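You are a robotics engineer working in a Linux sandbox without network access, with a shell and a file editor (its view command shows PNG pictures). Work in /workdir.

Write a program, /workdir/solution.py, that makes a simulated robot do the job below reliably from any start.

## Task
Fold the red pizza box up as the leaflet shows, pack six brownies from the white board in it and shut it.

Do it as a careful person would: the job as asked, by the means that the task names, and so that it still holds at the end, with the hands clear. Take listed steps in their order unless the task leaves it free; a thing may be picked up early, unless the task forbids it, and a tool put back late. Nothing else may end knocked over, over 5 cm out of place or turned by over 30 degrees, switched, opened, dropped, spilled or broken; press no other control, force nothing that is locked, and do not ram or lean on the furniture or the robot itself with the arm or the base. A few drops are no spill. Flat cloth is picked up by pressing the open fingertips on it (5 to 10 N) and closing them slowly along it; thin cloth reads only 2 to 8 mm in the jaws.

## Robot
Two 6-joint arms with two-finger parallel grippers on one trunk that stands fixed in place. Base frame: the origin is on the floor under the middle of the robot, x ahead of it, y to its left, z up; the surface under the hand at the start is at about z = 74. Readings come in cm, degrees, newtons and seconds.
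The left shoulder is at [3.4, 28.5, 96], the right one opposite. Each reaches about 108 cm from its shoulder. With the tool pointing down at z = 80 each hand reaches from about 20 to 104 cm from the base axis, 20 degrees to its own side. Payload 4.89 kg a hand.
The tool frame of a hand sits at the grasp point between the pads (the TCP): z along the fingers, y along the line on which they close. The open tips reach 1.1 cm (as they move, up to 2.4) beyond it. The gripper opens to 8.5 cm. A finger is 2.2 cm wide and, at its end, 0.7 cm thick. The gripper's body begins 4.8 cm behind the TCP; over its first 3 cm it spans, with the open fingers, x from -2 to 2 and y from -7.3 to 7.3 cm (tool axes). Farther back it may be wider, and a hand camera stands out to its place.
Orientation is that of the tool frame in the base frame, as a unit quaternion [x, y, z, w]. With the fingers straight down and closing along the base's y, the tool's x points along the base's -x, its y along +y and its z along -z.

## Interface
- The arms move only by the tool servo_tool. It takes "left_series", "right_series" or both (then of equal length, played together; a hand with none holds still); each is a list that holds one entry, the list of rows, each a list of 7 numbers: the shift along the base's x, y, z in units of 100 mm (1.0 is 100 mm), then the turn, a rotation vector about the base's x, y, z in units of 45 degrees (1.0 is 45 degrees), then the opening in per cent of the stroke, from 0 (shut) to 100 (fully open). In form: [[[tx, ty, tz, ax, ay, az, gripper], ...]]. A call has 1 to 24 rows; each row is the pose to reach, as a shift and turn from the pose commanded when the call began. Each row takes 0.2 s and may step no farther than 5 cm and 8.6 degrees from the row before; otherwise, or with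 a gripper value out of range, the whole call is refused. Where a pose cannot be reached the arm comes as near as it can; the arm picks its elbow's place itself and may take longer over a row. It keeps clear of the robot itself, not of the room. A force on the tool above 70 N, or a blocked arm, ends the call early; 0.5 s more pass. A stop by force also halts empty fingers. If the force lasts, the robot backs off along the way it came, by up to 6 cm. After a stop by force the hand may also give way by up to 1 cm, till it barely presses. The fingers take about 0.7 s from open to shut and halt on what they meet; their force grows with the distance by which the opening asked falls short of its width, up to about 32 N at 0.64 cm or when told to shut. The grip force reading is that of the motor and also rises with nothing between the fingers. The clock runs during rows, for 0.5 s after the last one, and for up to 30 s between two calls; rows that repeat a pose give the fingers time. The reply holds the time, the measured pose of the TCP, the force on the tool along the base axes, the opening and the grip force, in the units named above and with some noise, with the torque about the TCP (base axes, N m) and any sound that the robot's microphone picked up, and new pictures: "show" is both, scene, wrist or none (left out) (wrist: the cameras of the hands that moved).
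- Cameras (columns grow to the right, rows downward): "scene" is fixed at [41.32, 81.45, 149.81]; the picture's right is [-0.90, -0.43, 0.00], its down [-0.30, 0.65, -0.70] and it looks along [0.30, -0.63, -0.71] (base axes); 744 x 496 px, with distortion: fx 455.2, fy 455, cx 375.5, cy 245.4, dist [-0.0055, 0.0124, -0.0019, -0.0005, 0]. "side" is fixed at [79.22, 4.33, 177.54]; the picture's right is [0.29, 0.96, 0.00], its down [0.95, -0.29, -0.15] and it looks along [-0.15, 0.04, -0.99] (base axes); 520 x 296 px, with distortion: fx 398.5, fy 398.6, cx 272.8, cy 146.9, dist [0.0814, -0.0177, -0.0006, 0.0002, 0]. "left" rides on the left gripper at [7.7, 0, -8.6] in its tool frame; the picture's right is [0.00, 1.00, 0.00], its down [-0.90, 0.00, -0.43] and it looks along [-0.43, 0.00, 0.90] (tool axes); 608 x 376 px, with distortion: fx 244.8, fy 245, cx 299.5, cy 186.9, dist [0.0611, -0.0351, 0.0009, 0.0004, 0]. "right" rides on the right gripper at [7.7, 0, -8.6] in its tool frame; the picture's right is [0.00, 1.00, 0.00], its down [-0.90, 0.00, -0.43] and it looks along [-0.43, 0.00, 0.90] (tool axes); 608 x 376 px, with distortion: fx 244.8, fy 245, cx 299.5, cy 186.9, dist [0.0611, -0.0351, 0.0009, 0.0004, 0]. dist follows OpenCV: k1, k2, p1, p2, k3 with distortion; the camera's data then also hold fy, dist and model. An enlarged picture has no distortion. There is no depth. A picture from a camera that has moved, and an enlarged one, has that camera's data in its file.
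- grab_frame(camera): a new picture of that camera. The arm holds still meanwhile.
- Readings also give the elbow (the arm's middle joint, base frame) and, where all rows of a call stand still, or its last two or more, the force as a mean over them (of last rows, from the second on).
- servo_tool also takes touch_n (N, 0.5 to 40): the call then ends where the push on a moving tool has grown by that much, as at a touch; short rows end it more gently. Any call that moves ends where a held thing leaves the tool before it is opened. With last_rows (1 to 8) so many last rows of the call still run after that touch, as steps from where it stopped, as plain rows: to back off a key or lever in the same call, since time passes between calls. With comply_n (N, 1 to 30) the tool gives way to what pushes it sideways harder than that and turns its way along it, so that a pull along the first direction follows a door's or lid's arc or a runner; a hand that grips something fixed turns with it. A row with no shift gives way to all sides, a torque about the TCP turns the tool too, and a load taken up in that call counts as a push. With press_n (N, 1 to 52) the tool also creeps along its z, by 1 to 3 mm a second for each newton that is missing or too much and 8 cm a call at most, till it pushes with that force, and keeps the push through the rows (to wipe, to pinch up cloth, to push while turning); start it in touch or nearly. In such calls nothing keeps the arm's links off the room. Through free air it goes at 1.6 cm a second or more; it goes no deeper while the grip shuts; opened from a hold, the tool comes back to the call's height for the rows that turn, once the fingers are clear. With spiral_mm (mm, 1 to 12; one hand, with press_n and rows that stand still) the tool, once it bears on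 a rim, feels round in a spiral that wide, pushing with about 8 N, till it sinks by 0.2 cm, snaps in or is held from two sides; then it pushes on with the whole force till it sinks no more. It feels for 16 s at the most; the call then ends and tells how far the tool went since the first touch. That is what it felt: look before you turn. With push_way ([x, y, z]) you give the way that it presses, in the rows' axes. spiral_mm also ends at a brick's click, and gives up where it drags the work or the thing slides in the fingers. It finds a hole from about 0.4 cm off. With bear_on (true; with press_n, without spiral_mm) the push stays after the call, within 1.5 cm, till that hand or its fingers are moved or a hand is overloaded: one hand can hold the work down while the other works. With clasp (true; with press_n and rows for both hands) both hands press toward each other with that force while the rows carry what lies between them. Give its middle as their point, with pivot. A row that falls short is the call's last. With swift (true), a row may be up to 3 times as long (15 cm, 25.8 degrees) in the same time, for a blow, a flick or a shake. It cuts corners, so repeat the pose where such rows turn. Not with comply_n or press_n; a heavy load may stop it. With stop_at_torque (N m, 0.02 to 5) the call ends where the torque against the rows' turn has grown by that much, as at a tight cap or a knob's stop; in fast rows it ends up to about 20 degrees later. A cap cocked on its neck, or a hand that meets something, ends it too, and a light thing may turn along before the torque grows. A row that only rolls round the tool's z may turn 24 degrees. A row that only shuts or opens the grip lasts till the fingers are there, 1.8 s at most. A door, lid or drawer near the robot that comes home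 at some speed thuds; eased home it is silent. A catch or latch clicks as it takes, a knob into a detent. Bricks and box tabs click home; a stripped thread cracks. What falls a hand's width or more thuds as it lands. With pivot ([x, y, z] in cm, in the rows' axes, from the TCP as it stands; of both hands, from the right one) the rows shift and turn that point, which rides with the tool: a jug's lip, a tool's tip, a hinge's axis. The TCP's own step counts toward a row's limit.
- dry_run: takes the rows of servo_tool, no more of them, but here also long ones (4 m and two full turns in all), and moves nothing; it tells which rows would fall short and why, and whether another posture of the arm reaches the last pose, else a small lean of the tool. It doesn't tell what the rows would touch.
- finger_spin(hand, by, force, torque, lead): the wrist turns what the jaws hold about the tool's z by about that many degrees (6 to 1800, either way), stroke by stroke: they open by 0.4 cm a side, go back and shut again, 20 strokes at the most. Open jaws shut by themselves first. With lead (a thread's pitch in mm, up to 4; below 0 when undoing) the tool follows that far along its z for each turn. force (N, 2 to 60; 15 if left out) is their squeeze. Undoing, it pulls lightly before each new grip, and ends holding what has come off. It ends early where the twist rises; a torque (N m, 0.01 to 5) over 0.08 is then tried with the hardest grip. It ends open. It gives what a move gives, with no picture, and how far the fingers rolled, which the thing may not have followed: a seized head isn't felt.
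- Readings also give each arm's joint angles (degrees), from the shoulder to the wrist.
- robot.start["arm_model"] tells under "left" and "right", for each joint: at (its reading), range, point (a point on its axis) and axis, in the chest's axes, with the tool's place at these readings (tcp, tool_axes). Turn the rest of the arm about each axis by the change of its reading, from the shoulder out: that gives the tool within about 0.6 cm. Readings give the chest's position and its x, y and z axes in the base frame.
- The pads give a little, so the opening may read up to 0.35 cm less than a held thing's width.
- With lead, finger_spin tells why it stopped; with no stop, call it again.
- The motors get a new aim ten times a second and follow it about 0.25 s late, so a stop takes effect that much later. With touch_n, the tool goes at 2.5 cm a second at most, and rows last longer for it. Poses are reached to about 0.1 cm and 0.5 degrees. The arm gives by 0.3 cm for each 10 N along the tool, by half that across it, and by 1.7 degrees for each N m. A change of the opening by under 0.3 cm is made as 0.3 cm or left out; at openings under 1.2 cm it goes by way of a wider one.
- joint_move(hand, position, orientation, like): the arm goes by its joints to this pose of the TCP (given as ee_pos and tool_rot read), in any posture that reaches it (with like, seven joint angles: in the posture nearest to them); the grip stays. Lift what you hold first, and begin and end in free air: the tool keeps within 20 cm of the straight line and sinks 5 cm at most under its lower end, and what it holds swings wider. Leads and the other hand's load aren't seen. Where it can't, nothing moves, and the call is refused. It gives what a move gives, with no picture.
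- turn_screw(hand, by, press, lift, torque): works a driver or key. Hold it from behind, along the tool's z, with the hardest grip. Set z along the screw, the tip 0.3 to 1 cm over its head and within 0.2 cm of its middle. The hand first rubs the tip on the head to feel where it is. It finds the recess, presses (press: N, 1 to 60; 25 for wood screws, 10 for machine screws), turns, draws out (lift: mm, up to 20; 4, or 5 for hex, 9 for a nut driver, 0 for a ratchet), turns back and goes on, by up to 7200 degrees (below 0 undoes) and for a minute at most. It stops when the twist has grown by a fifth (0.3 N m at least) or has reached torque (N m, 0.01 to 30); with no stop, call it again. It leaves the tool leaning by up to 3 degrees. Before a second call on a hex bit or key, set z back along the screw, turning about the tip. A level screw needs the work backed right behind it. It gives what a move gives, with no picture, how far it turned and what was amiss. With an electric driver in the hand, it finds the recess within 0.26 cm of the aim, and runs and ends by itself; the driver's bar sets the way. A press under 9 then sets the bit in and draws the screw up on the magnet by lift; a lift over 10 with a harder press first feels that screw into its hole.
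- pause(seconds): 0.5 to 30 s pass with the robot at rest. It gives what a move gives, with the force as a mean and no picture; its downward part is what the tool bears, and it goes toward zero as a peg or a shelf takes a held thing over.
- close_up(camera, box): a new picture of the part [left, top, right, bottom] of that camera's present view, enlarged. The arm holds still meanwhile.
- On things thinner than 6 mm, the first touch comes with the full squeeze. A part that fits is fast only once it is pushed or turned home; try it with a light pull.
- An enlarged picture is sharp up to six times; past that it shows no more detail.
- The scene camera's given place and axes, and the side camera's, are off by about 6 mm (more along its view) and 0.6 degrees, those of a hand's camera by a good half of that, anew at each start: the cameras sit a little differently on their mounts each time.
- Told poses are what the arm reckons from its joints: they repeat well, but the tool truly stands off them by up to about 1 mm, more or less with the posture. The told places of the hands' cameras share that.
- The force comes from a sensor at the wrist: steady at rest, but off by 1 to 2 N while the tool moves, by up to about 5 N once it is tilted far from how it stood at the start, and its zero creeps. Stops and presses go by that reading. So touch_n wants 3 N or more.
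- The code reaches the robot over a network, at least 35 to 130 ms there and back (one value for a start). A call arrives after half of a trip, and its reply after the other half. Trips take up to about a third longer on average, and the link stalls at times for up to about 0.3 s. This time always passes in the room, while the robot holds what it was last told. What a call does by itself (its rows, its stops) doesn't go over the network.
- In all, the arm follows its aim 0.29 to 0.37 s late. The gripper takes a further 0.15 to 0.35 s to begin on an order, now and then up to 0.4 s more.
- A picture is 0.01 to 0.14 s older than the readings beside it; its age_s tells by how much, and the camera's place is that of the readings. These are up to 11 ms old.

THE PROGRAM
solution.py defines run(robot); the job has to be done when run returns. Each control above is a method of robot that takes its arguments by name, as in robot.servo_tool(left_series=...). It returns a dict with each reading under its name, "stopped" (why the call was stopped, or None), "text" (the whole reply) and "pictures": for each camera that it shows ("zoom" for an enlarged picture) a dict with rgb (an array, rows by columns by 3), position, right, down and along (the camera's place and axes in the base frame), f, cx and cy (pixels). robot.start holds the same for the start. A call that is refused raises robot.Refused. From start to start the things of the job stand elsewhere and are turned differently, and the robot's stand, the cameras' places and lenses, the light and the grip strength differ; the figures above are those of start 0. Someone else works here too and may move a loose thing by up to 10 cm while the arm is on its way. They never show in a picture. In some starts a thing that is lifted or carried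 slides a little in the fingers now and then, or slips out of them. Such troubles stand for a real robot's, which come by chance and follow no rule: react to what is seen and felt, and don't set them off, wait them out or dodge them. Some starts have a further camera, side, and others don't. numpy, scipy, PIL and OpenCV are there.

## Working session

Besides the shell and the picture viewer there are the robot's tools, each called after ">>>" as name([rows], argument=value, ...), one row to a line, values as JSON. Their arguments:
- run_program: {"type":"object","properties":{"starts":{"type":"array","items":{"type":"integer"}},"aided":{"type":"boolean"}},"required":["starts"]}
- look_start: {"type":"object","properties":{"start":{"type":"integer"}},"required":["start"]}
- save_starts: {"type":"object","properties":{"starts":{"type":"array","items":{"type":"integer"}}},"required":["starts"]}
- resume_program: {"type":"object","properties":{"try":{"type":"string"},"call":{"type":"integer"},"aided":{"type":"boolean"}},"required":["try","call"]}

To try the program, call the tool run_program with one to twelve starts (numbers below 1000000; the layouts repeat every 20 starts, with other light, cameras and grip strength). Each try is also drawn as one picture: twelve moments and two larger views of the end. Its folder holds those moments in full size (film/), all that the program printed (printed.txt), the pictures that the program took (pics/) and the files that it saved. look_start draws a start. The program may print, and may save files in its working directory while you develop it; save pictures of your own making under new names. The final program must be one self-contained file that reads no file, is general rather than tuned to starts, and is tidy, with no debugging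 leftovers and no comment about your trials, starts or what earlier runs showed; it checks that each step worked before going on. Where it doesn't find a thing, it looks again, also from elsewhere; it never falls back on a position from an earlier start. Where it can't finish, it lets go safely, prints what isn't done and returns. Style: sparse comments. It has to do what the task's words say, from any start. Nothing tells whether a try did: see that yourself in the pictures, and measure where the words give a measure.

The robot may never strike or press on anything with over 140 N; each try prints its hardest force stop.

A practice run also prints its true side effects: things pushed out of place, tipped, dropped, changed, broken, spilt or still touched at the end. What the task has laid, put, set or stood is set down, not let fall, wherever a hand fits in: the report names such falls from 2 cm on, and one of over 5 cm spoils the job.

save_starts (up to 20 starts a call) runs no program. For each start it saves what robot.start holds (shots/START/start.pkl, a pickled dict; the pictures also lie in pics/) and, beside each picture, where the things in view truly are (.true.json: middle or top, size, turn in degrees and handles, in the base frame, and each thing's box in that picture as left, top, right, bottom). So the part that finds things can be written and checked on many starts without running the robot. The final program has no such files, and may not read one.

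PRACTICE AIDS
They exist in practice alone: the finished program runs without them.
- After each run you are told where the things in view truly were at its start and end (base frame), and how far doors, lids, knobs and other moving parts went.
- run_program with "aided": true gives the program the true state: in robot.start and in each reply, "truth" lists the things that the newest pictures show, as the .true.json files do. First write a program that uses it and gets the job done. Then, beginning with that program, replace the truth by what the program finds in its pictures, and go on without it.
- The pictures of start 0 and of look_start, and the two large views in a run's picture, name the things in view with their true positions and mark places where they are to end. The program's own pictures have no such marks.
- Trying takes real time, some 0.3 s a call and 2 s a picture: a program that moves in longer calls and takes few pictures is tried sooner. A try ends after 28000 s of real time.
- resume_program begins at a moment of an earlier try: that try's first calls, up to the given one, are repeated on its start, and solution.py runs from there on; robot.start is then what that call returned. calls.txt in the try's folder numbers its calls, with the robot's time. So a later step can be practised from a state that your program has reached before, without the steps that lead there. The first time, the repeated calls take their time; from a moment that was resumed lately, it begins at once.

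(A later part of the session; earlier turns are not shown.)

```bash
cd /workdir && sed -n 1,420p src/fold.py
```

```text
SHOULDER = {'left': np.array([6, 42, 96]), 'right': np.array([6, -42, 96])}
SIDES = {-1: 'near', 1: 'far'}
LEAN = 15
FINGER = np.array([(0, 0), (0, 0.65), (0.42, 0.65), (0.67, 1.1), (0.67, 3.7)])  # its back: out and up from the tip
LATCHED = {'front': 89.5, 'top': 92.5, 'inner': 87.0, 'near wall': 89.5, 'far wall': 89.5,
           'near front ear': 90.0, 'far front ear': 90.0}
SHUT = {'back': 90.0, 'lid': 91.0, 'near wing': 88.0, 'far wing': 88.0}
SLOTS = [(u, v) for v in (4.3, -2.6) for u in (5.4, -5.4, 0.0)]
GATE = 0.0, -14.5  # where a brownie waits before it crosses the front wall
SQUEEZES, WIDE, GRIP_HEIGHT = (4.2, 4.1, 4.0), 6.2, 0.5

Spot = namedtuple('Spot', 'hand u v height yaw')  # where a hand looks from, in the box's frame
OVER_BACK, OVER_FRONT = Spot('left', 0, 16, 22, -90), Spot('right', 0, -14, 18, 0)
OVER_LID, OVER_FLAP = Spot('left', 0, 31, 22, -90), Spot('left', 0, 32, 20, 0)
OVER_FLOOR, OVER_TOP = Spot('right', -2, -8, 18, 0), Spot('left', -2, 8, 24, 0)


def finger_on_flap(angle, length, radius, lean):
    """Where the tip's leading edge is (outward and up from the crease) when the finger backs a flap."""
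    along, normal = np.array([cosd(angle), sind(angle)]), np.array([sind(angle), -cosd(angle)])
    shape = np.concatenate([np.linspace(a, b, 12) for a, b in zip(FINGER, FINGER[1:])])
    shape = shape[:, :1] * [-cosd(lean), sind(lean)] + shape[:, 1:] * [sind(lean), cosd(lean)]
    if angle > 150 + lean:
        shape = shape[:1]
    near = shape[radius + shape @ along <= length]
    tip = radius * along + (CARD / 2 - (near @ normal).min()) * normal
    return tip + max(0, 0.15 - tip[1]) * np.array([sind(lean) / cosd(lean), 1])


def most_lean(tip, toward, lean):
    """The lean, up to the wished one, at which the left wrist still keeps clear of its own arm."""
    while lean > -8 and np.hypot(*(tip + 29.5 * sind(lean) * toward - SHOULDER['left'])[:2]) < 27.4:
        lean -= 1
    return lean


class Job:
    def __init__(self, robot):
        self.robot, self.arms = robot, Arms(robot)
        self.mounts = {hand: np.zeros(6) for hand in HANDS}
        self.box, self.angles, self.fixed = None, dict.fromkeys(CREASES, 0.0), {}
        self.edge = self.board = self.board_reach = self.holder = None
        self.overviews = []

    # Looking

    def view(self, hand):
        return View(hand, self.robot.grab_frame(camera=hand)['pictures'][hand], self.mounts[hand])

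    def locate(self, view, *creases, share=0.55):
        """Updates the box's place and folds from a picture, these creases afresh; tells whether it could."""
        unknown = [name for crease in creases for name in family(crease)]
        springy = [name for name in CREASES if (self.angles[name] or name in creases) and name not in self.fixed]
        matches = []
        for box in (self.box, search(view, self.box, self.angles, 13, range(-36, 37, 4))):
            if matches and box.apart(matches[0].box) < 1.5:
                break
            angles = self.angles
            if creases:
                rough = fit([view], box, angles, [name for name in springy if name not in unknown], ignored=unknown)
                box, angles = rough.box, dict(rough.angles)
                for crease in creases:
                    angles[crease] = scan(view, box, angles, crease)
            matches.append(fit([view], box, angles, springy, spans=(5, 3, 2) if creases else (14, 7, 3.5, 2)))
        best = max(matches, key=lambda match: match.agreeing)
        self.compare(view, best, creases)
        if best.agreeing < max(40, share * best.expected) or best.doubt > 0.5:
            return False
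        self.box = best.box
        self.angles = {name: angle if angle > 3 else 0.0 for name, angle in best.angles.items()}
        return True

    def stance(self, spot):
        closing = turn(Z, self.box.yaw + spot.yaw).apply(Y)
        return pose(self.box.at(spot.u, spot.v, spot.height), upright(closing), STROKE)

    def look(self, spot, *creases):
        """Finds the box from this spot, or else from others near it."""
        away = 1 if spot.hand == 'left' else -1
        for du, dv, up in ((0, 0, 0), (-3, 4, 5), (3, 1, 9), (-6, 7, 12)):
            self.approach(spot.hand, self.stance(spot._replace(u=spot.u + du, v=spot.v + away * dv, height=spot.height + up)))
            view = self.view(spot.hand)
            if self.locate(view, *creases):
                return view
        raise Failed('the box is not to be seen')

    def note_board(self, found):
        """Keeps the middle of the board and how far it reaches toward the box, going by its brownies."""
        found = [brownie for brownie in found if self.box.local(brownie.foot)[1] < -END_V]
        if len(found) >= 5:
            self.board = np.mean([brownie.foot for brownie in found], 0)
            self.board_reach = max(b.foot[1] + 4.5 * (abs(cosd(b.yaw)) + abs(sind(b.yaw))) for b in found)

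    def survey(self):
        """Finds the blank and the board from high up."""
        arms, level = self.arms, TABLE + 34
        arms.together({hand: (np.append(p[:2], max(level, p[2])), q, opening) for hand, (p, q, opening) in arms.aim.items()})
        for dx, dy in ((0, 0), (10, -6), (-6, 8), (14, 8), (4, -14)):
            arms.together({hand: (np.array([44 + dx, y + dy, level]), upright(Y), STROKE) for hand, y in zip(HANDS, (28, -18))})
            left, right = map(self.view, HANDS)
            self.box = search(left, Frame(left.eye[0] + 20, left.eye[1], 0, TABLE), self.angles, 27, range(-60, 61, 4))
            if self.locate(left):
                self.note_board(brownies(right, right.eye + 20 * X, 32, [TABLE + BOARD]))
                note('survey', self.board, self.board_reach)
                if self.board is not None:
                    self.overviews = [left, right]
                    return
        raise Failed('the flat box or the brownies are not to be seen')

    def calibrate(self):
        """Learns how the cameras sit on their mounts, and where the table ends, from three pairs of pictures."""
        pairs = [(Spot('left', -2, 14, 31, 0), Spot('right', -2, -26, 30, 0)),
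                 (Spot('left', -2, 18, 25, -30), Spot('right', -2, -17, 23, 15)),
                 (Spot('left', -2, 22, 24, -80), Spot('right', -2, -14, 22, 80))]
        views = []
        for spots in pairs * 3:
            self.arms.together({spot.hand: self.stance(spot._replace(yaw=spot.yaw - self.box.yaw)) for spot in spots})
            before, pair = self.box, [self.view(hand) for hand in HANDS]
            if not self.locate(pair[0]):
                continue
            views = pair + (views if self.box.apart(before) < 1.6 else [])
            if len(views) >= 6:
                match = fit(views, self.box, self.angles, hands=HANDS, spans=(10, 5, 3, 2, 2))
                self.compare(pair[0], match, ())
                self.edge = table_edge(views + self.overviews)
                note('edge', self.edge)
                if match.agreeing > 0.72 * match.expected and self.edge:
                    self.box, self.mounts = match.box, match.mounts
                    return
                views = pair
        raise Failed('the two cameras do not agree about the box and the table')

    # Holding and shifting the box

    def approach(self, hand, target, height=7):
        """Goes to a pose with the fingertips at least this high above the table on the way."""
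        (p, q, opening), level = self.arms.aim[hand], TABLE + height + 2.4
        poses = [(np.append(p[:2], level), q, opening)] if p[2] < level - 0.5 else []
        if target[0][2] < level:
            poses.append((np.append(target[0][:2], level), *target[1:]))
        if poses or np.linalg.norm(target[0] - p) > 0.8 or (target[1] * q.inv()).magnitude() > 0.05 or opening != target[2]:
            self.arms.move(hand, *poses, target)

    def close_in(self, go, spot):
        """Brings a hand near the loose box, and again if the box was moved meanwhile."""
        for _ in range(4):
            before = self.box
            go()
            self.look(spot)
            if self.box.apart(before) < 1.2:
                return
        raise Failed('the box does not stay in its place')

    def bear(self):
        """Lowers the holding hand onto the card and leaves it pressing there."""
        arms, (hand, newtons) = self.arms, self.holder
        if not arms.move(hand, arms.shifted(hand, -1.8 * Z), step=0.45, touch_n=5):
            raise Failed('no card under the holding hand')
        # pressing down, the arm stretches away from its shoulder; drawing it in a little undoes that
        stretch = (arms.aim[hand][0] - SHOULDER[hand]) * [1, 1, 0]
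        stretch *= 0.012 * newtons / np.linalg.norm(stretch)
        rows = [arms.shifted(hand, -stretch * share) for share in (0.3, 0.6, 1, 1, 1, 1)]
        arms.play({hand: rows}, press_n=newtons, bear_on=True, push_way=[0, 0, -1])
        self.log('bear', hand)

    def hold(self, hand, v, newtons, lean, spot):
        """Pins the card to the table at a point of its middle line, while the other hand watches."""
        def above(height):
            away = self.box.v * (1 if hand == 'left' else -1)
            return pose(self.box.at(0, v, height + 0.9 * sind(lean)), upright(np.cross(away, Z), away, lean), 3.0)

        self.close_in(lambda: self.approach(hand, above(6.5)), spot)
        self.arms.move(hand, above(6.5), above(1.2))
        self.holder = hand, newtons
        self.bear()
        self.look(spot)

    def lift_off(self, hand, height=7):
        """Lets go of any card and rises."""
        arms = self.arms
        if self.holder and self.holder[0] == hand:
            self.holder = None
        if arms.aim[hand][2] < 0.1 < arms.opening(hand):
            arms.grip(hand, 3.5)
        if arms.tip(hand)[2] < TABLE + height:
            arms.move(hand, arms.shifted(hand, (TABLE + height - arms.tip(hand)[2]) * Z), step=3)

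    def drag(self, hand, goal):
        """Slides the box, which this hand holds by a wall, to another place."""
        arms, box = self.arms, self.box
        (p, q), swing = arms.measured(hand), turn(Z, goal.yaw - box.yaw)
        arms.move(hand, (p, q, 0.0), (goal.origin + swing.apply(p - box.origin), swing * q, 0.0), step=1.5)
        self.box = goal
        self.lift_off(hand)

    def shift_box(self, hand, goal, spot):
        """Takes the near wall in the left hand, or the front wall in the right, till the box stands at the goal."""
        for _ in range(3):
            box = self.box
            if box.apart(goal) < 1.8:
                return
            if hand == 'left':
                lean = min(most_lean(place.at(-SIDE_U - 0.5, 4), -place.u, 10) for place in (box, goal))
                grip, q = box.at(-SIDE_U - 2.4 * sind(lean), 4, 2.4), upright(box.u, -box.u, lean)
            else:
                grip, q = box.at(0, -END_V + 0.3, 2.4), upright(box.v)
            self.approach(hand, pose(grip, q, 4.5))
            self.arms.move(hand, *[pose(grip, q, opening) for opening in (3, 1.5, 0, 0)])
            self.arms.grip(hand, 0)
            self.log('wall held', hand)
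            if self.holder:
                self.lift_off(self.holder[0], 8)
            self.drag(hand, goal)
            self.look(spot)
        if self.box.apart(goal) > 4:
            raise Failed('the box cannot be slid to a free place')

    # Folding

    def fold(self, crease, enough, spot, work):
        """Works on a crease till the camera sees it folded far enough."""
        for attempt in range(4):
            try:
                if self.holder and self.arms.force(self.holder[0])[2] < 0.6 * self.holder[1]:
                    self.arms.move(self.holder[0], self.arms.shifted(self.holder[0], Z))
                    self.bear()
                work(attempt)
            except Failed as trouble:
                print(f'{crease}: {trouble}')
                self.lift_off(spot.hand)
            self.look(spot, crease)
            if self.angles[crease] >= enough:
                return
        raise Failed(f'the crease "{crease}" would not fold')

    def lift_edge(self, hand, hinge, out, closing, length, push, lean):
        """Pushes on a flat flap's cut edge and carries it up by friction. Returns where the hinge is felt to be."""
        arms, side, angle, overhang = self.arms, -PAD * np.sign(closing @ out), 32, min(-3, lean)

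        def finger(outward, up):
            return pose(hinge + outward * out + up * Z, upright(closing, out, overhang), side=side)

        self.approach(hand, finger(-1.6, 0.8))
        if not arms.move(hand, finger(-1.6, -0.5), step=0.25, touch_n=3):
            raise Failed('no card under the finger')
        # only a finger that rubs on the table catches the thin edge
        low, beside = arms.tip(hand, side)[2] - hinge[2] - CARD - 0.1, length + 0.9
        self.log('card', hand)
        arms.move(hand, finger(-1.6, 2.2), finger(beside, 2.2), finger(beside, 0.8), finger(beside, low + 0.3), finger(beside, low),
                  *[finger(outward, low) for outward in np.linspace(beside, length - 0.2, 5)])
        self.log('table', hand)
        press = dict(press_n=push, push_way=[float(c) for c in -out])
        for _ in range(3):
            arms.play({hand: [arms.aim[hand]] * 4}, **press)
            self.log('edge', hand)
            if arms.force(hand) @ out > 0.8 * push or (arms.tip(hand, side) - hinge) @ out < length - 1.2:
                break
        if arms.force(hand) @ out < 0.6 * push:
            raise Failed('no edge to push on')
        start = arms.tip(hand, side) + arms.aim[hand][0] - arms.measured(hand)[0]
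        rows = [pose(start + length * sind(a) * Z - out * length * (1 - cosd(a)),
                     upright(closing, out, np.interp(a, [0, 10, angle], [overhang, min(0, lean), lean])), side=side)
                for a in (1, 2.5, 4.5, 7, 10, 13, 16, 20, 24, 28, angle)]
        arms.play({hand: rows}, **press)
        self.log('risen', hand)
        tip = arms.tip(hand, side)
        height = min(tip[2] - hinge[2] + CARD / 2 * cosd(angle), length)
        felt = (tip - hinge) @ out - np.sqrt(length ** 2 - height ** 2)
        note('felt', felt, lean)
        if abs(felt) > 2.0 or arms.force(hand) @ out < 0.3 * push:
            raise Failed('the edge slipped off the finger')
        return hinge + felt * out

    def crease(self, hand, hinge, out, closing, length, push, lean):
        """Carries a flat flap upright by its edge and lets it spring half way back. Returns the felt hinge."""
        hinge = self.lift_edge(hand, hinge, out, closing, length, push, lean)

        def on_edge(a, extra):
            r = length + extra
            point = hinge + (r * cosd(a) + CARD / 2 * sind(a) - 0.4) * out + (r * sind(a) - CARD / 2 * cosd(a)) * Z
            return pose(point, upright(closing, out, lean), side=-PAD * np.sign(closing @ out))

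        self.arms.move(hand, *[on_edge(a, -0.25) for a in (42, 52, 62, 72, 82, 82)], on_edge(68, 0.6), on_edge(45, 1.3), on_edge(35, 2.0))
        return hinge

    def fold_flap(self, crease, hinge, out, closing, length, push, peak, seconds):
        """Bends a flap well past its mark with the back of a left finger, since it springs back."""
        arms, side = self.arms, -PAD * np.sign(closing @ out)
        lean = most_lean(hinge + (length + 0.9 + PAD) * out, out, LEAN)

        def finger(outward, up, lean):
            return pose(hinge + outward * out + up * Z, upright(closing, out, lean), side=side)

        if self.angles[crease] < 22:
            hinge = self.crease('left', hinge, out, closing, length, push, lean)
        else:
            self.approach('left', finger(length + 0.9, 7, lean))
        angles = np.linspace(44, peak, int(peak / 10))
        leans = np.interp(angles, [50, 100, 135, 170], [lean, min(LEAN, lean + 8), min(LEAN, lean + 8), 2])
        arms.move('left', finger(length + 0.9, 0.65, lean), step=2)
        arms.move('left', *[finger(*finger_on_flap(a, length, length - 1.2, lean), lean) for a, lean in zip(angles, leans)], step=1.0)
        self.log('peak', 'left')
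        arms.wait(seconds)
        arms.move('left', arms.shifted('left', (6.5 - arms.tip('left')[2] + hinge[2]) * Z), step=1.0)

    def fold_wall(self, sign):
        def work(_):
            box = self.box
            self.fold_flap(name, box.at(sign * SIDE_U, 1.0, CARD / 2), sign * box.u, box.u, WALL, 18, 133, 5)

        name = f'{SIDES[sign]} wall'
        self.fold(name, 66, OVER_BACK._replace(u=6 * sign), work)

    def bare_lid(self):
        """Combs off the lid whatever hangs over it, so that it is not dragged along."""
        for _ in range(3):
            view = self.look(OVER_LID._replace(u=5))
            box, points = self.box, hidden(view, self.box, self.angles)
            note('hidden', len(points))
            if len(points) < 8:
                return
            middle = points.mean(0)
            way, across = max((box.u, box.v), (-box.u, box.v), (box.v, box.u), key=lambda ways: (middle - box.at(0, 26)) @ ways[0])
            reach = (points - middle) @ way
            for offset in (-3.75, -1.25, 1.25, 3.75):
                start, *stroke = [pose(middle + offset * across + along * way + up * Z, upright(across))
                                  for along, up in ((reach.min() - 3.3, 0.18), (reach.max() + 3, 0.18), (reach.min() - 2, 1.2))]
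                self.approach('left', start, 2)
                self.arms.move('left', *stroke, step=0.8)
                self.log('combed', 'left')

    def work_place(self, gap):
        """Square to the table and near its edge, but not too near the robot, there is room for a hand on every side."""
        return Frame(max(self.edge + 13, 46.5), self.board_reach + gap, 0, TABLE)

    def fold_walls(self):
        self.hold('right', -3.5, 42, 30, OVER_BACK)
        self.bare_lid()
        self.fold_wall(-1)
        self.shift_box('left', self.work_place(25.2), OVER_BACK)
        if not self.holder:
            self.hold('right', -3.5, 42, 30, OVER_BACK)
        self.fold_wall(1)

    def fold_ear(self, su, sv, spot, peak, seconds, enough):
        """Sweeps the shut fingertips round the crease of the ear at this corner."""
        def work(attempt):
            box, path = self.box, []
            lean = most_lean(box.at(su * 13.8, sv * 12.5), -box.u, 0)
            q = turn(box.v, -lean) * self.stance(spot)[1]
            for a in (-28, *np.linspace(0, peak + 4 * attempt, 11)):
                u = SIDE_U + np.interp(a, [0, 60], [1.0, 0.4]) - 3.8 * sind(a) + 1.45 * cosd(a)
                v = EAR_V + 3.8 * cosd(a) + 1.45 * sind(a)
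                path.append(pose(box.at(su * u, sv * v, 2.4), q))
            self.approach(spot.hand, path[0])
            self.arms.move(spot.hand, *path[1:], *path[-1:] * (5 * seconds))
            self.log('ear', spot.hand)
            self.arms.move(spot.hand, path[-3], (path[-3][0] + 4.6 * Z, *path[-3][1:]))

        self.fold(f"{SIDES[su]} {'back' if sv > 0 else 'front'} ear", enough, spot, work)

    def fold_ears(self):
        for su in (1, -1):
            self.fold_ear(su, 1, OVER_BACK, 168, 3, 87)
        self.lift_off('right')
        self.approach('right', self.stance(OVER_FRONT))
        self.hold('left', 6.5, 36, 20, OVER_FRONT)
        for su in (1, -1):
            self.fold_ear(su, -1, OVER_FRONT, 140, 2, 64)

    def curl_inner_wall(self, _):
        box, length = self.box, 5.1
        self.crease('right', box.at(0, -TOP_V - 0.3, CARD / 2), -box.v, box.v, length, 18, LEAN)
        self.angles['top'] = 6.0

    def lift_front_wall(self, _):
        """Pinches the curled inner wall and swings the front wall up by it."""
        arms, box, out = self.arms, self.box, -self.box.v
        hinge = box.at(0, -END_V, CARD / 2)

        def outer_finger(outward, up, opening):
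            return pose(hinge + outward * out + up * Z, upright(box.v, out, LEAN), opening, -opening / 2)

        def pinching(wall, opening=0.0):
            inner = 75 + 0.28 * wall
            x, z = np.array([WALL, 0.65, 2.2]) @ [(cosd(a), sind(a)) for a in (wall, (wall + inner) / 2, inner)]
            return pose(hinge + x * out + (z - 0.3 * sind(wall)) * Z, upright(box.v, out, 90 - inner), opening)

        self.approach('right', outer_finger(10.8, 1.2, 6.0), 9)
        arms.move('right', outer_finger(8.5, 1.4, 6.0), outer_finger(7.2, 1.8, 4.5), outer_finger(6.5, 2.2, 2.5), pinching(0, 1.0), pinching(0))
        arms.grip('right', 0)
        self.log('pinched', 'right')
        arms.move('right', *map(pinching, np.linspace(0, 92, 13)))
        self.log('front up', 'right')
        p, q, opening = pinching(92, 3.0)
        arms.move('right', *[(p, q, opening)] * 3, (p + 4 * Z, q, opening))

    def raise_front(self):
        self.fold('inner', 18, OVER_FRONT, self.curl_inner_wall)
        self.fold('front', 32, OVER_FRONT, self.lift_front_wall)

    def roll_inner_wall(self):
        """Rolls the inner wall over the ears, from hand to hand, and presses its tabs into the floor."""
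        arms, box, out = self.arms, self.box, -self.box.v
        hinge = box.at(0, -END_V, CARD / 2)
        q = {'right': upright(-box.u, out, 30), 'left': upright(box.u, out, -30)}

        def finger(hand, u, outward, up):
            return pose(hinge + u * box.u + outward * out + up * Z, q[hand])

        def rolling(hand, a, radius, gap=0.0, eased=0.85):
            normal, width = np.array([cosd(a), sind(a)]), np.array([cosd(30), sind(30) * (1 if hand == 'left' else -1)])
            knee = np.array([eased - 0.65 * sind(a / 2), np.sqrt(WALL ** 2 - eased ** 2) + 0.65 * cosd(a / 2)])
            point = knee + radius * np.array([-sind(a), cosd(a)]) + (CARD / 2 + gap + 1.1 * abs(width @ normal)) * normal
            return finger(hand, 5 if hand == 'left' else -3.5, *point)

        def astride(opening, outward, up=2.4):
            return pose(hinge - 5 * box.u + outward * out + up * Z, upright(box.v, -box.u, 12), opening, -opening / 2)
```

```bash
cd /workdir && sed -n 420,821p src/fold.py
```

```text
        def rolled(angles):
            return [rolling('left', a, np.interp(a, [90, 150], [4.0, 2.9])) for a in angles]

        slopes = np.cumsum([self.angles[name] for name in ('front', 'top', 'inner')])
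        reach, height = np.array([WALL, 0.65, INNER]) @ np.column_stack([cosd(slopes), sind(slopes)])
        if slopes[2] < 115:
            sweep = np.linspace((reach + 1.4, min(7.2, height - 1.3)), (-1, 7.2), 7)
            path = [finger('right', -3.5, *point) for point in (sweep[0] + [1.6, 0], *sweep)]
            path += [rolling('right', a, 3.5, eased=eased) for a, eased in ((50, 0), (60, 0.3), (70, 1.0), (80, 1.5))]
            handover = 90
        else:  # curled over already, so it has to be rolled farther to hold the front wall up
            sweep = np.linspace((slopes[2] - 90, WALL * cosd(slopes[0]) + 0.6), (115, 1.2), 10)
            path = [rolling('right', a, 3.5, gap, eased) for gap, (a, eased) in zip([2] + [0] * 10, (sweep[0], *sweep))]
            handover = 125
        self.approach('right', path[0], 10.5)
        arms.move('right', *path[1:])
        self.log('roll', 'right')
        self.lift_off('left', 4)
        self.approach('left', rolling('left', 90, 4.0, 2.5), 7.5)
        arms.move('left', *rolled(range(90, handover + 1, 7)))
        self.log('taken', 'left')
        self.snap('taken', hinge)
        arms.move('right', arms.shifted('right', (hinge[2] + 8.3 - arms.tip('right')[2]) * Z), finger('right', -6, -1, 9),
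                  astride(8, 2.0, 8.5), astride(8, 1.8), astride(8, 0.8))
        arms.move('left', *rolled(np.linspace(handover + 10, 150, 7)))
        self.log('roll', 'left')
        self.snap('roll', hinge)
        # sinking while it closes, the inner finger rolls the wall on instead of jamming it
        closing = [astride(opening, 0.3, np.interp(opening, [1, 2.5, 3.6, 4.7, 5.2, 8], [2, 2.2, 2.8, 3.5, 3.5, 2.4]))
                   for opening in np.linspace(7, 1, 14)]
        arms.move('right', *closing, *[(*astride(1, 0.2, 2)[:2], 0.0)] * 3)
        self.log('pinched', 'right')
        p, leaning, _ = pose(hinge + 6 * box.u - 0.5 * out + 6.4 * Z, upright(box.u, out, -15))
        arms.move('left', finger('left', 6, -5, 5), finger('left', 6, -4.5, 8), (p + 1.5 * Z, leaning, 0.0), (p, leaning, 0.0))
        self.log('pinched', 'right')
        self.snap('pinched', hinge)
        arms.clicks = 0
        arms.press('right', 25, 6, bear_on=True)
        self.log('bearing', 'right')
        if not 0.6 < arms.opening('right') < 1.8:
            raise Failed('the two walls did not come together')
        arms.move('left', arms.shifted('left', -1.8 * Z), step=0.45, touch_n=5)
        for _ in range(4):
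            arms.press('left', 52, 8)
            self.log('pressed', 'left')
            if arms.clicks >= 2:
                break
        arms.press('left', 45, 4)
        arms.move('left', arms.shifted('left', 4 * Z), finger('left', 3, -12, 10))

    def latch_front(self):
        for _ in range(5):
            try:
                self.roll_inner_wall()
            except Failed as trouble:
                print(f'inner wall: {trouble}')
            if self.arms.clicks:
                self.fixed = LATCHED
                self.angles.update(LATCHED)
                return
            for hand in HANDS:
                self.lift_off(hand, 11)
            self.angles.update(top=12.0, inner=55.0)
            self.approach('right', self.stance(OVER_FRONT))
            self.look(OVER_FRONT, 'front', 'inner')
            self.hold('left', 6.5, 30, 20, OVER_FRONT)
        raise Failed('the tabs did not click home')

    def fold_lid_flaps(self):
        def wing(sign, attempt):
            box = self.box
            self.fold_flap(f'{SIDES[sign]} wing', box.at(sign * WING_U, 24, CARD / 2), sign * box.u, box.u, WING, 20, 110, 0.5)

        def flap(attempt):
            box = self.box
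            self.fold_flap('flap', box.at(0, LID_V + LID_LENGTH, CARD / 2), box.v, box.v, FLAP, 20, 178 + 2 * attempt, 5)

        goal = self.work_place(15.8)
        self.drag('right', goal)
        self.approach('left', self.stance(OVER_LID), 12)
        self.look(OVER_FLOOR)
        self.shift_box('right', goal, OVER_FLOOR)
        self.hold('right', 18, 45, 30, OVER_LID)
        # the wings are left splayed, so that they wedge the lid shut
        for sign in SIDES:
            self.fold(f'{SIDES[sign]} wing', 45, OVER_LID._replace(u=8 * sign, v=29, height=20), lambda attempt: wing(sign, attempt))
        self.fold('flap', 95, OVER_FLAP, flap)

    # The lid

    def lid_point(self, wall, lid, radius=LID_LENGTH):
        """A point of the lid's middle line, with the back wall and the lid at these angles to the table."""
        return self.box.at(0, END_V + WALL * cosd(wall) + radius * cosd(lid), CARD / 2 + WALL * sind(wall) + radius * sind(lid))

    def outside(self, angle):
        return sind(angle) * self.box.v - cosd(angle) * Z

    def behind_lid(self, angle, radius=None):
        """The left fingertips against the lid's outer face, when it stands at this angle to the table."""
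        q = upright(-self.box.u, self.box.v, np.interp(angle, [40, 170], [50, 8]))
        point = self.lid_point(min(angle, 90), angle, radius or np.interp(angle, [20, 85], [16.5, 11]))
        return pose(point + CARD / 2 * self.outside(angle) - q.apply([1.1, 0, 0]), q)

    def beyond_lid(self, angle, height):
        p, q, opening = self.behind_lid(angle)
        return p + 7 * self.box.v + height * Z, q, opening

    def lift_lid(self):
        """Lifts the lid by its flap, so that it stays up far enough for a finger to get under it."""
        arms, box = self.arms, self.box

        def on_flap(a, opening=0.0, depth=1.3):
            lid = a + min(a / 4, 4)
            along = cosd(lid + 100) * box.v + sind(lid + 100) * Z
            return pose(self.lid_point(a, lid) + depth * along, upright(box.v, -box.v, lid + 10), opening)

        self.approach('left', on_flap(0, 4.0, 5.5), 6)
        arms.move('left', on_flap(0, 4.0), on_flap(0, 2.5), on_flap(0, 1.0), on_flap(0))
        arms.grip('left', 0)
        arms.move('left', *map(on_flap, np.linspace(0, 55, 10)[1:]), *[on_flap(55)] * 15)
        self.log('lid lifted', 'left')
        held = arms.opening('left') > 0.12
        arms.move('left', *map(on_flap, np.linspace(49, 22, 5)), *[on_flap(22, 3.0)] * 4, on_flap(22, 3.0, 7))
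        return held

    def raise_lid(self):
        arms = self.arms
        for _ in range(3):
            if self.angles['back'] < 12:
                self.lift_off('right')
                self.hold('right', -3, 22, 35, OVER_FLAP)
                if not self.lift_lid():
                    self.look(OVER_FLAP._replace(height=26), 'back')
                    continue
            arms.move('left', self.beyond_lid(6, 17), self.beyond_lid(6, 1), *map(self.behind_lid, np.linspace(6, 122, 17)))
            self.log('lid up', 'left')
            arms.wait(6)
            arms.move('left', *map(self.behind_lid, np.linspace(110, 40, 8)), self.beyond_lid(40, 3), self.beyond_lid(25, 22))
            self.lift_off('right')
            self.angles.update(back=39.0, lid=12.0)
            self.look(OVER_FLOOR, 'back')
            if self.angles['back'] >= 28:
                return
        raise Failed('the back wall would not come up')

    def on_wing(self, angle, offset, radius=12.0):
        """A corner of the shut right fingers beside the near wing, `offset` out from its crease."""
        box = self.box
        q = upright(cosd(20) * box.v - sind(20) * box.u, -0.6 * box.u - 0.8 * box.v, 35)
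        point = self.lid_point(90, angle, radius) - (WING_U + offset) * box.u - 2.2 * self.outside(angle)
        return pose(point - q.apply([-1.1, -PAD, 0]), q)

    def at_corner(self, angle, inset, twist=29, radius=12.0):
        """One left finger behind the lid, `inset` from its far edge; the twist brings the other round to the far wing."""
        box, opening = self.box, 4.8
        q = turn(cosd(angle) * box.v + sind(angle) * Z, -twist) * self.behind_lid(angle)[1]
        point = self.lid_point(90, angle, radius) + (WING_U - inset) * box.u + CARD / 2 * self.outside(angle)
        return pose(point - q.apply([1.1, 0, 0]), q, opening, opening / 2)

    def lower_lid(self):
        """Tips the lid forward, squeezes both wings in between the walls and presses it; tells whether it went home."""
        arms, behind, corner = self.arms, self.behind_lid, self.at_corner

        def wings(angle, offset):
            radius = np.interp(angle, [115, 140], [12, 12.7])
            return {'left': corner(angle, 4.2 - offset, radius=radius), 'right': self.on_wing(angle, offset, radius)}

        def aside(u, v, height):
            return pose(self.box.at(u, v, height), self.on_wing(112, 0)[1])

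        low = min(25, max(6, self.angles['back'] - 12))
        self.close_in(lambda: arms.move('left', self.beyond_lid(low, 17), self.beyond_lid(low, 1)), OVER_FLOOR)
        arms.move('right', aside(-17, -4, 16))
        arms.move('left', *map(behind, np.linspace(low, 100, 14)), behind(106, 12))
        self.log('lid up', 'left')
        arms.move('left', corner(108, 7, 0), corner(110, 2.3, 0), corner(112, 2.3), step=2.5)
        self.snap('cradled', self.lid_point(90, 120, 8))
        arms.move('right', self.on_wing(112, 4), self.on_wing(112, 1.9))
        arms.together(*[wings(112, offset) for offset in (1.4, 0.9, 0.4, -0.1, -0.5, -0.8)])
        self.log('squeezed', 'left')
        self.log('squeezed', 'right')
        self.snap('squeezed', self.lid_point(90, 120, 8))
        arms.together(*[wings(angle, -0.8) for angle in range(116, 157, 4)])
        self.log('carried', 'left')
        self.log('carried', 'right')
        self.snap('carried', self.lid_point(90, 120, 8))
        arms.together(wings(156, 0.5), wings(156, 1.9))
        arms.move('right', self.on_wing(156, 4, 12.7), aside(-15, -12, 12), aside(-10, -24, 18))
        arms.move('left', corner(150, 2.3, 0, 12.7), corner(150, 7, 0, 13), behind(150, 13.5))
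        self.snap('over', self.lid_point(90, 120, 8))
        arms.move('left', *[behind(angle, 13.5) for angle in (156, 160, 163, 166, 169, 172, 176, 180)], touch_n=15)
        self.log('lid down', 'left')
        arms.press('left', 12, 6)
        self.log('pressed', 'left')
        self.snap('pressed', self.lid_point(90, 120, 8))
        arms.wait(3)
        home = arms.tip('left')[2] < TABLE + WALL + 0.5
        arms.move('left', arms.shifted('left', 3 * Z), step=0.75)
        return home

    def shut_lid(self):
        for _ in range(3):
            before, home = dict(self.angles), self.lower_lid()
            self.angles.update(SHUT)
            self.approach('left', self.stance(OVER_TOP), 22)
            self.arms.wait(3)
            if home and self.locate(self.view('left'), share=0.75) and self.angles['back'] + self.angles['lid'] > 177:
                return
            self.angles = before
            self.look(OVER_FLOOR, 'back', 'lid')
        raise Failed('the lid does not stay shut')

    # Packing

    def is_packed(self, brownie):
        u, v, _ = self.box.local(brownie.foot)
        return abs(u) < SIDE_U - 1 and abs(v) < END_V - 1

    def find_packed(self):
        view = self.look(OVER_FLOOR)
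        packed = [b for b in brownies(view, self.box.origin, 11, [TABLE + CARD]) if self.is_packed(b)]
        note('packed', [(round(float(b.score), 2), self.box.local(b.foot)[:2].round(1).tolist()) for b in packed])
        return packed

    def find_waiting(self):
        for dx, dy in ((1, 0), (-7, 8), (9, -8), (-7, -8), (9, 8)):
            self.approach('right', pose(self.board + [dx, dy, 20], upright(Y), STROKE))
            view = self.view('right')
            waiting = [b for b in brownies(view, view.eye + 8 * X, 28) if not self.is_packed(b)]
            note('waiting', [(round(float(b.score), 2), self.box.local(b.foot).round(1).tolist()) for b in waiting])
            if waiting:
                return waiting
        return []

    def gripping(self, brownie, others):
        """The hand's turn, its slide along the brownie and its opening that leave most room for the fingers."""
        def hand(angle):
            return upright(turn(Z, self.box.yaw + angle).apply(Y))

        def worth(way):
            angle, slide, opening = way
            fingers = brownie.foot + hand(angle).apply([(x - slide, side * y, 0) for x in (-1.1, 0, 1.1) for side in (-1, 1)
                                                        for y in np.linspace(2.5, opening / 2 + 1.35, 4)])
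            u, v, _ = np.abs(self.box.local(fingers)).T
            gaps = [np.minimum(9.4 - u, 9.2 - v) if self.is_packed(brownie) else np.maximum(u - 9.9, v - 10.3)]
            gaps += [np.abs(turn(Z, -b.yaw).apply(fingers - b.foot)[:, :2]).max(1) - BROWNIE / 2 for b in others]
            return min(np.min(gaps), 0.35) - 0.2 * abs(slide) - 0.2 * (WIDE - opening) - abs(angle) / 1000

        offset = (brownie.yaw - self.box.yaw + 45) % 90 - 45
        angle, slide, opening = max(itertools.product(offset + np.array([0, -90, 90]), (0, -0.5, 0.5, -1, 1), (WIDE, 5.4)), key=worth)
        return hand(angle), slide, opening

    def hover(self, brownie, others):
        """Brings the open hand over a brownie, and after it if it is moved. Returns the hand's slide along it."""
        for _ in range(5):
            q, _, _ = self.gripping(brownie, others)
            # with the camera right above it, no wall hides it and its level does not matter
            self.approach('right', pose(np.append(brownie.foot[:2], TABLE + 12) - q.apply([6, 0, 0]), q, WIDE))
            near = [b for b in brownies(self.view('right'), brownie.foot, 13) if all(distance(b.foot, o.foot) > 2.5 for o in others)]
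            if not near:
                break
            before, brownie = brownie, min(near, key=lambda b: distance(b.foot, brownie.foot))
            note('over', brownie.score, brownie.foot, brownie.foot - before.foot, brownie.yaw)
            if distance(brownie.foot, before.foot) > 2:
                continue
            q, slide, opening = self.gripping(brownie, others)
            self.arms.move('right', pose(np.append(brownie.foot[:2], TABLE + 7) - q.apply([slide, 0, 0]), q, opening))
            seen = self.nuts_below(self.view('right'), TABLE + BOARD / 2)
            note('hover', slide, opening, [np.round(n, 2) for n in seen if abs(n[1]) < 2])
            if any(abs(x - slide) < 1.2 and abs(y) < 0.5 for x, y in seen):
                return slide
        raise Failed('the brownie is gone')

    def nuts_below(self, view, level):
        """Where the nuts of brownies at this level appear from the right fingertips: toward the camera, and across."""
        (_, q), tip = self.arms.measured('right'), self.arms.tip('right')
        return [q.inv().apply(view.on_level(nut, level + BROWNIE_HEIGHT) - tip)[:2] for nut in nuts(view, tip, 5.5, level)]

    def nut_in_hand(self, view, slide=0.0):
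        """How far toward the camera the nut between the fingers appears; it does so the more, the lower it hangs."""
        seen = self.nuts_below(view, self.arms.tip('right')[2] - GRIP_HEIGHT)
        note('nut', [np.round(n, 2) for n in seen if abs(n[1]) < 2])
        return max((x - slide for x, y in seen if abs(y) < 0.8 and -1.5 < x - slide < 3.4), default=np.inf)

    def pick(self, squeeze):
        """Feels for what the brownie under the hand stands on, and grips it lightly just above that."""
        arms = self.arms
        (_, q, opening), tip = arms.aim['right'], arms.tip('right')

        def beside(z, opening):
            return pose(np.append(tip[:2], z), q, opening)

        arms.move('right', beside(TABLE - 0.4, opening), step=0.5, touch_n=3)
        self.log('ground', 'right')
        ground = arms.tip('right')[2]
        if ground > TABLE + BOARD + 0.6:
            raise Failed('no room for the fingers')
        arms.move('right', beside(ground + 0.3, opening), beside(ground + 0.3, 5.0))
        arms.play({'right': [beside(ground + GRIP_HEIGHT, squeeze)] * 4})
        self.log('brownie', 'right')

    def carry(self, slot, slide):
        """Takes the gripped brownie just clear of the front wall and sets it down at a place in the box."""
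        arms, (_, grasp, squeeze), tip = self.arms, self.arms.aim['right'], self.arms.tip('right')
        seated, sag = min(self.nut_in_hand(self.view('right'), slide), 0.2), 0.0

        def sagging(view):
            nut = self.nut_in_hand(view, slide)
            if nut - seated > 1.3:
                raise Failed('the brownie slipped from the fingers')
            return max(0, 1.25 * (nut - seated))

        def over(place, height=5.8):
            q = upright(self.box.v)
            return pose(self.box.at(*place, height + GRIP_HEIGHT + sag) - q.apply([slide, 0, 0]), q, squeeze)

        place = self.box.local(tip)[:2]
        place = place if np.abs(place).max() < SIDE_U else GATE
        arms.carrying = True
        arms.move('right', arms.shifted('right', Z), pose(np.append(tip[:2], TABLE + 6.3), grasp, squeeze), over(place), step=2.5)
        sag = sagging(self.view('right'))
        for _ in range(3):
            arms.move('right', over(place), over(slot), step=2.5)
            place, before, view = slot, self.box, self.view('right')
            sag = sagging(view)
            if not self.locate(view, share=0.45) or self.box.apart(before) < 1.2:
                break
        arms.move('right', over(slot, 4), over(slot, CARD + 0.05), step=0.5, touch_n=3)
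        self.log('set', 'right')
        if arms.tip('right')[2] > TABLE + CARD + GRIP_HEIGHT + sag + 1.2:
            raise Failed('something is in the way')
        arms.carrying = False
        arms.grip('right', 5.6)
        arms.move('right', arms.shifted('right', 6.5 * Z), step=3)

    def pack(self):
        def blocks(brownie, slot):
            half = BROWNIE / 2 * (abs(cosd(brownie.yaw - self.box.yaw)) + abs(sind(brownie.yaw - self.box.yaw)))
            return (np.abs(self.box.local(brownie.foot)[:2] - slot) < half + np.array([2.3, 3.4])).all()

        def seat(brownie):
            slots = [slot for slot in SLOTS if blocks(brownie, slot)]
            return slots[0] if len(slots) == 1 and distance(brownie.foot, self.box.at(*slots[0])) < 1.5 else None

        filled, misses = set(), 0
        for _ in range(20):
            packed = self.find_packed()
            filled &= set(map(seat, packed))
            if len(filled) == len(SLOTS):
                return
            # one that fell into the box is taken up again and set down properly
            loose = [brownie for brownie in packed if seat(brownie) not in filled] or self.find_waiting()
            loose.sort(key=lambda brownie: distance(brownie.foot, self.box.at(*GATE)))
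            moves = [(b, slot) for b in loose for slot in SLOTS if not any(blocks(o, slot) for o in packed if o is not b)]
            if not moves:
                break
            brownie, slot = moves[0]
            try:
                slide = self.hover(brownie, [b for b in packed + loose if b is not brownie])
                self.pick(SQUEEZES[min(misses, 2)])
                self.carry(slot, slide)
                filled, misses = filled | {slot}, 0
            except Failed as trouble:
                print(f'brownie: {trouble}')
                self.unhand()
                misses += 1
        raise Failed(f'only {len(filled)} brownies are in their places')

    def unhand(self):
        """Opens the right hand, having set down what may still be in it."""
        arms = self.arms
        if arms.carrying:
            arms.carrying = False
            if self.nut_in_hand(self.view('right')) < 1.1:
                arms.move('right', arms.shifted('right', (TABLE + 1 - arms.tip('right')[2]) * Z), step=0.3, touch_n=3)
            arms.grip('right', 5.6)
        self.lift_off('right')

    def stand_back(self):
        self.unhand()
        for hand in HANDS:
            self.lift_off(hand, 18)


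def run(robot):
    job = Job(robot)
    stages = [('finding the box', job.survey), ('measuring it', job.calibrate), ('side walls', job.fold_walls),
              ('ears', job.fold_ears), ('front wall', job.raise_front), ('inner wall and tabs', job.latch_front),
              ('wings and flap of the lid', job.fold_lid_flaps), ('back wall', job.raise_lid),
              ('packing six brownies', job.pack), ('shutting the lid', job.shut_lid)]
    try:
        while stages:
            stages[0][1]()
            stages.pop(0)
        print('The box is folded, packed with six brownies and shut.')
    except (Failed, robot.Refused) as trouble:
        print(f"Stopped: {trouble}. Not done: {', '.join(name for name, _ in stages)}.")
    try:
        job.stand_back()
    except (Failed, robot.Refused) as trouble:
        print(f'The hands could not be drawn clear: {trouble}')
```

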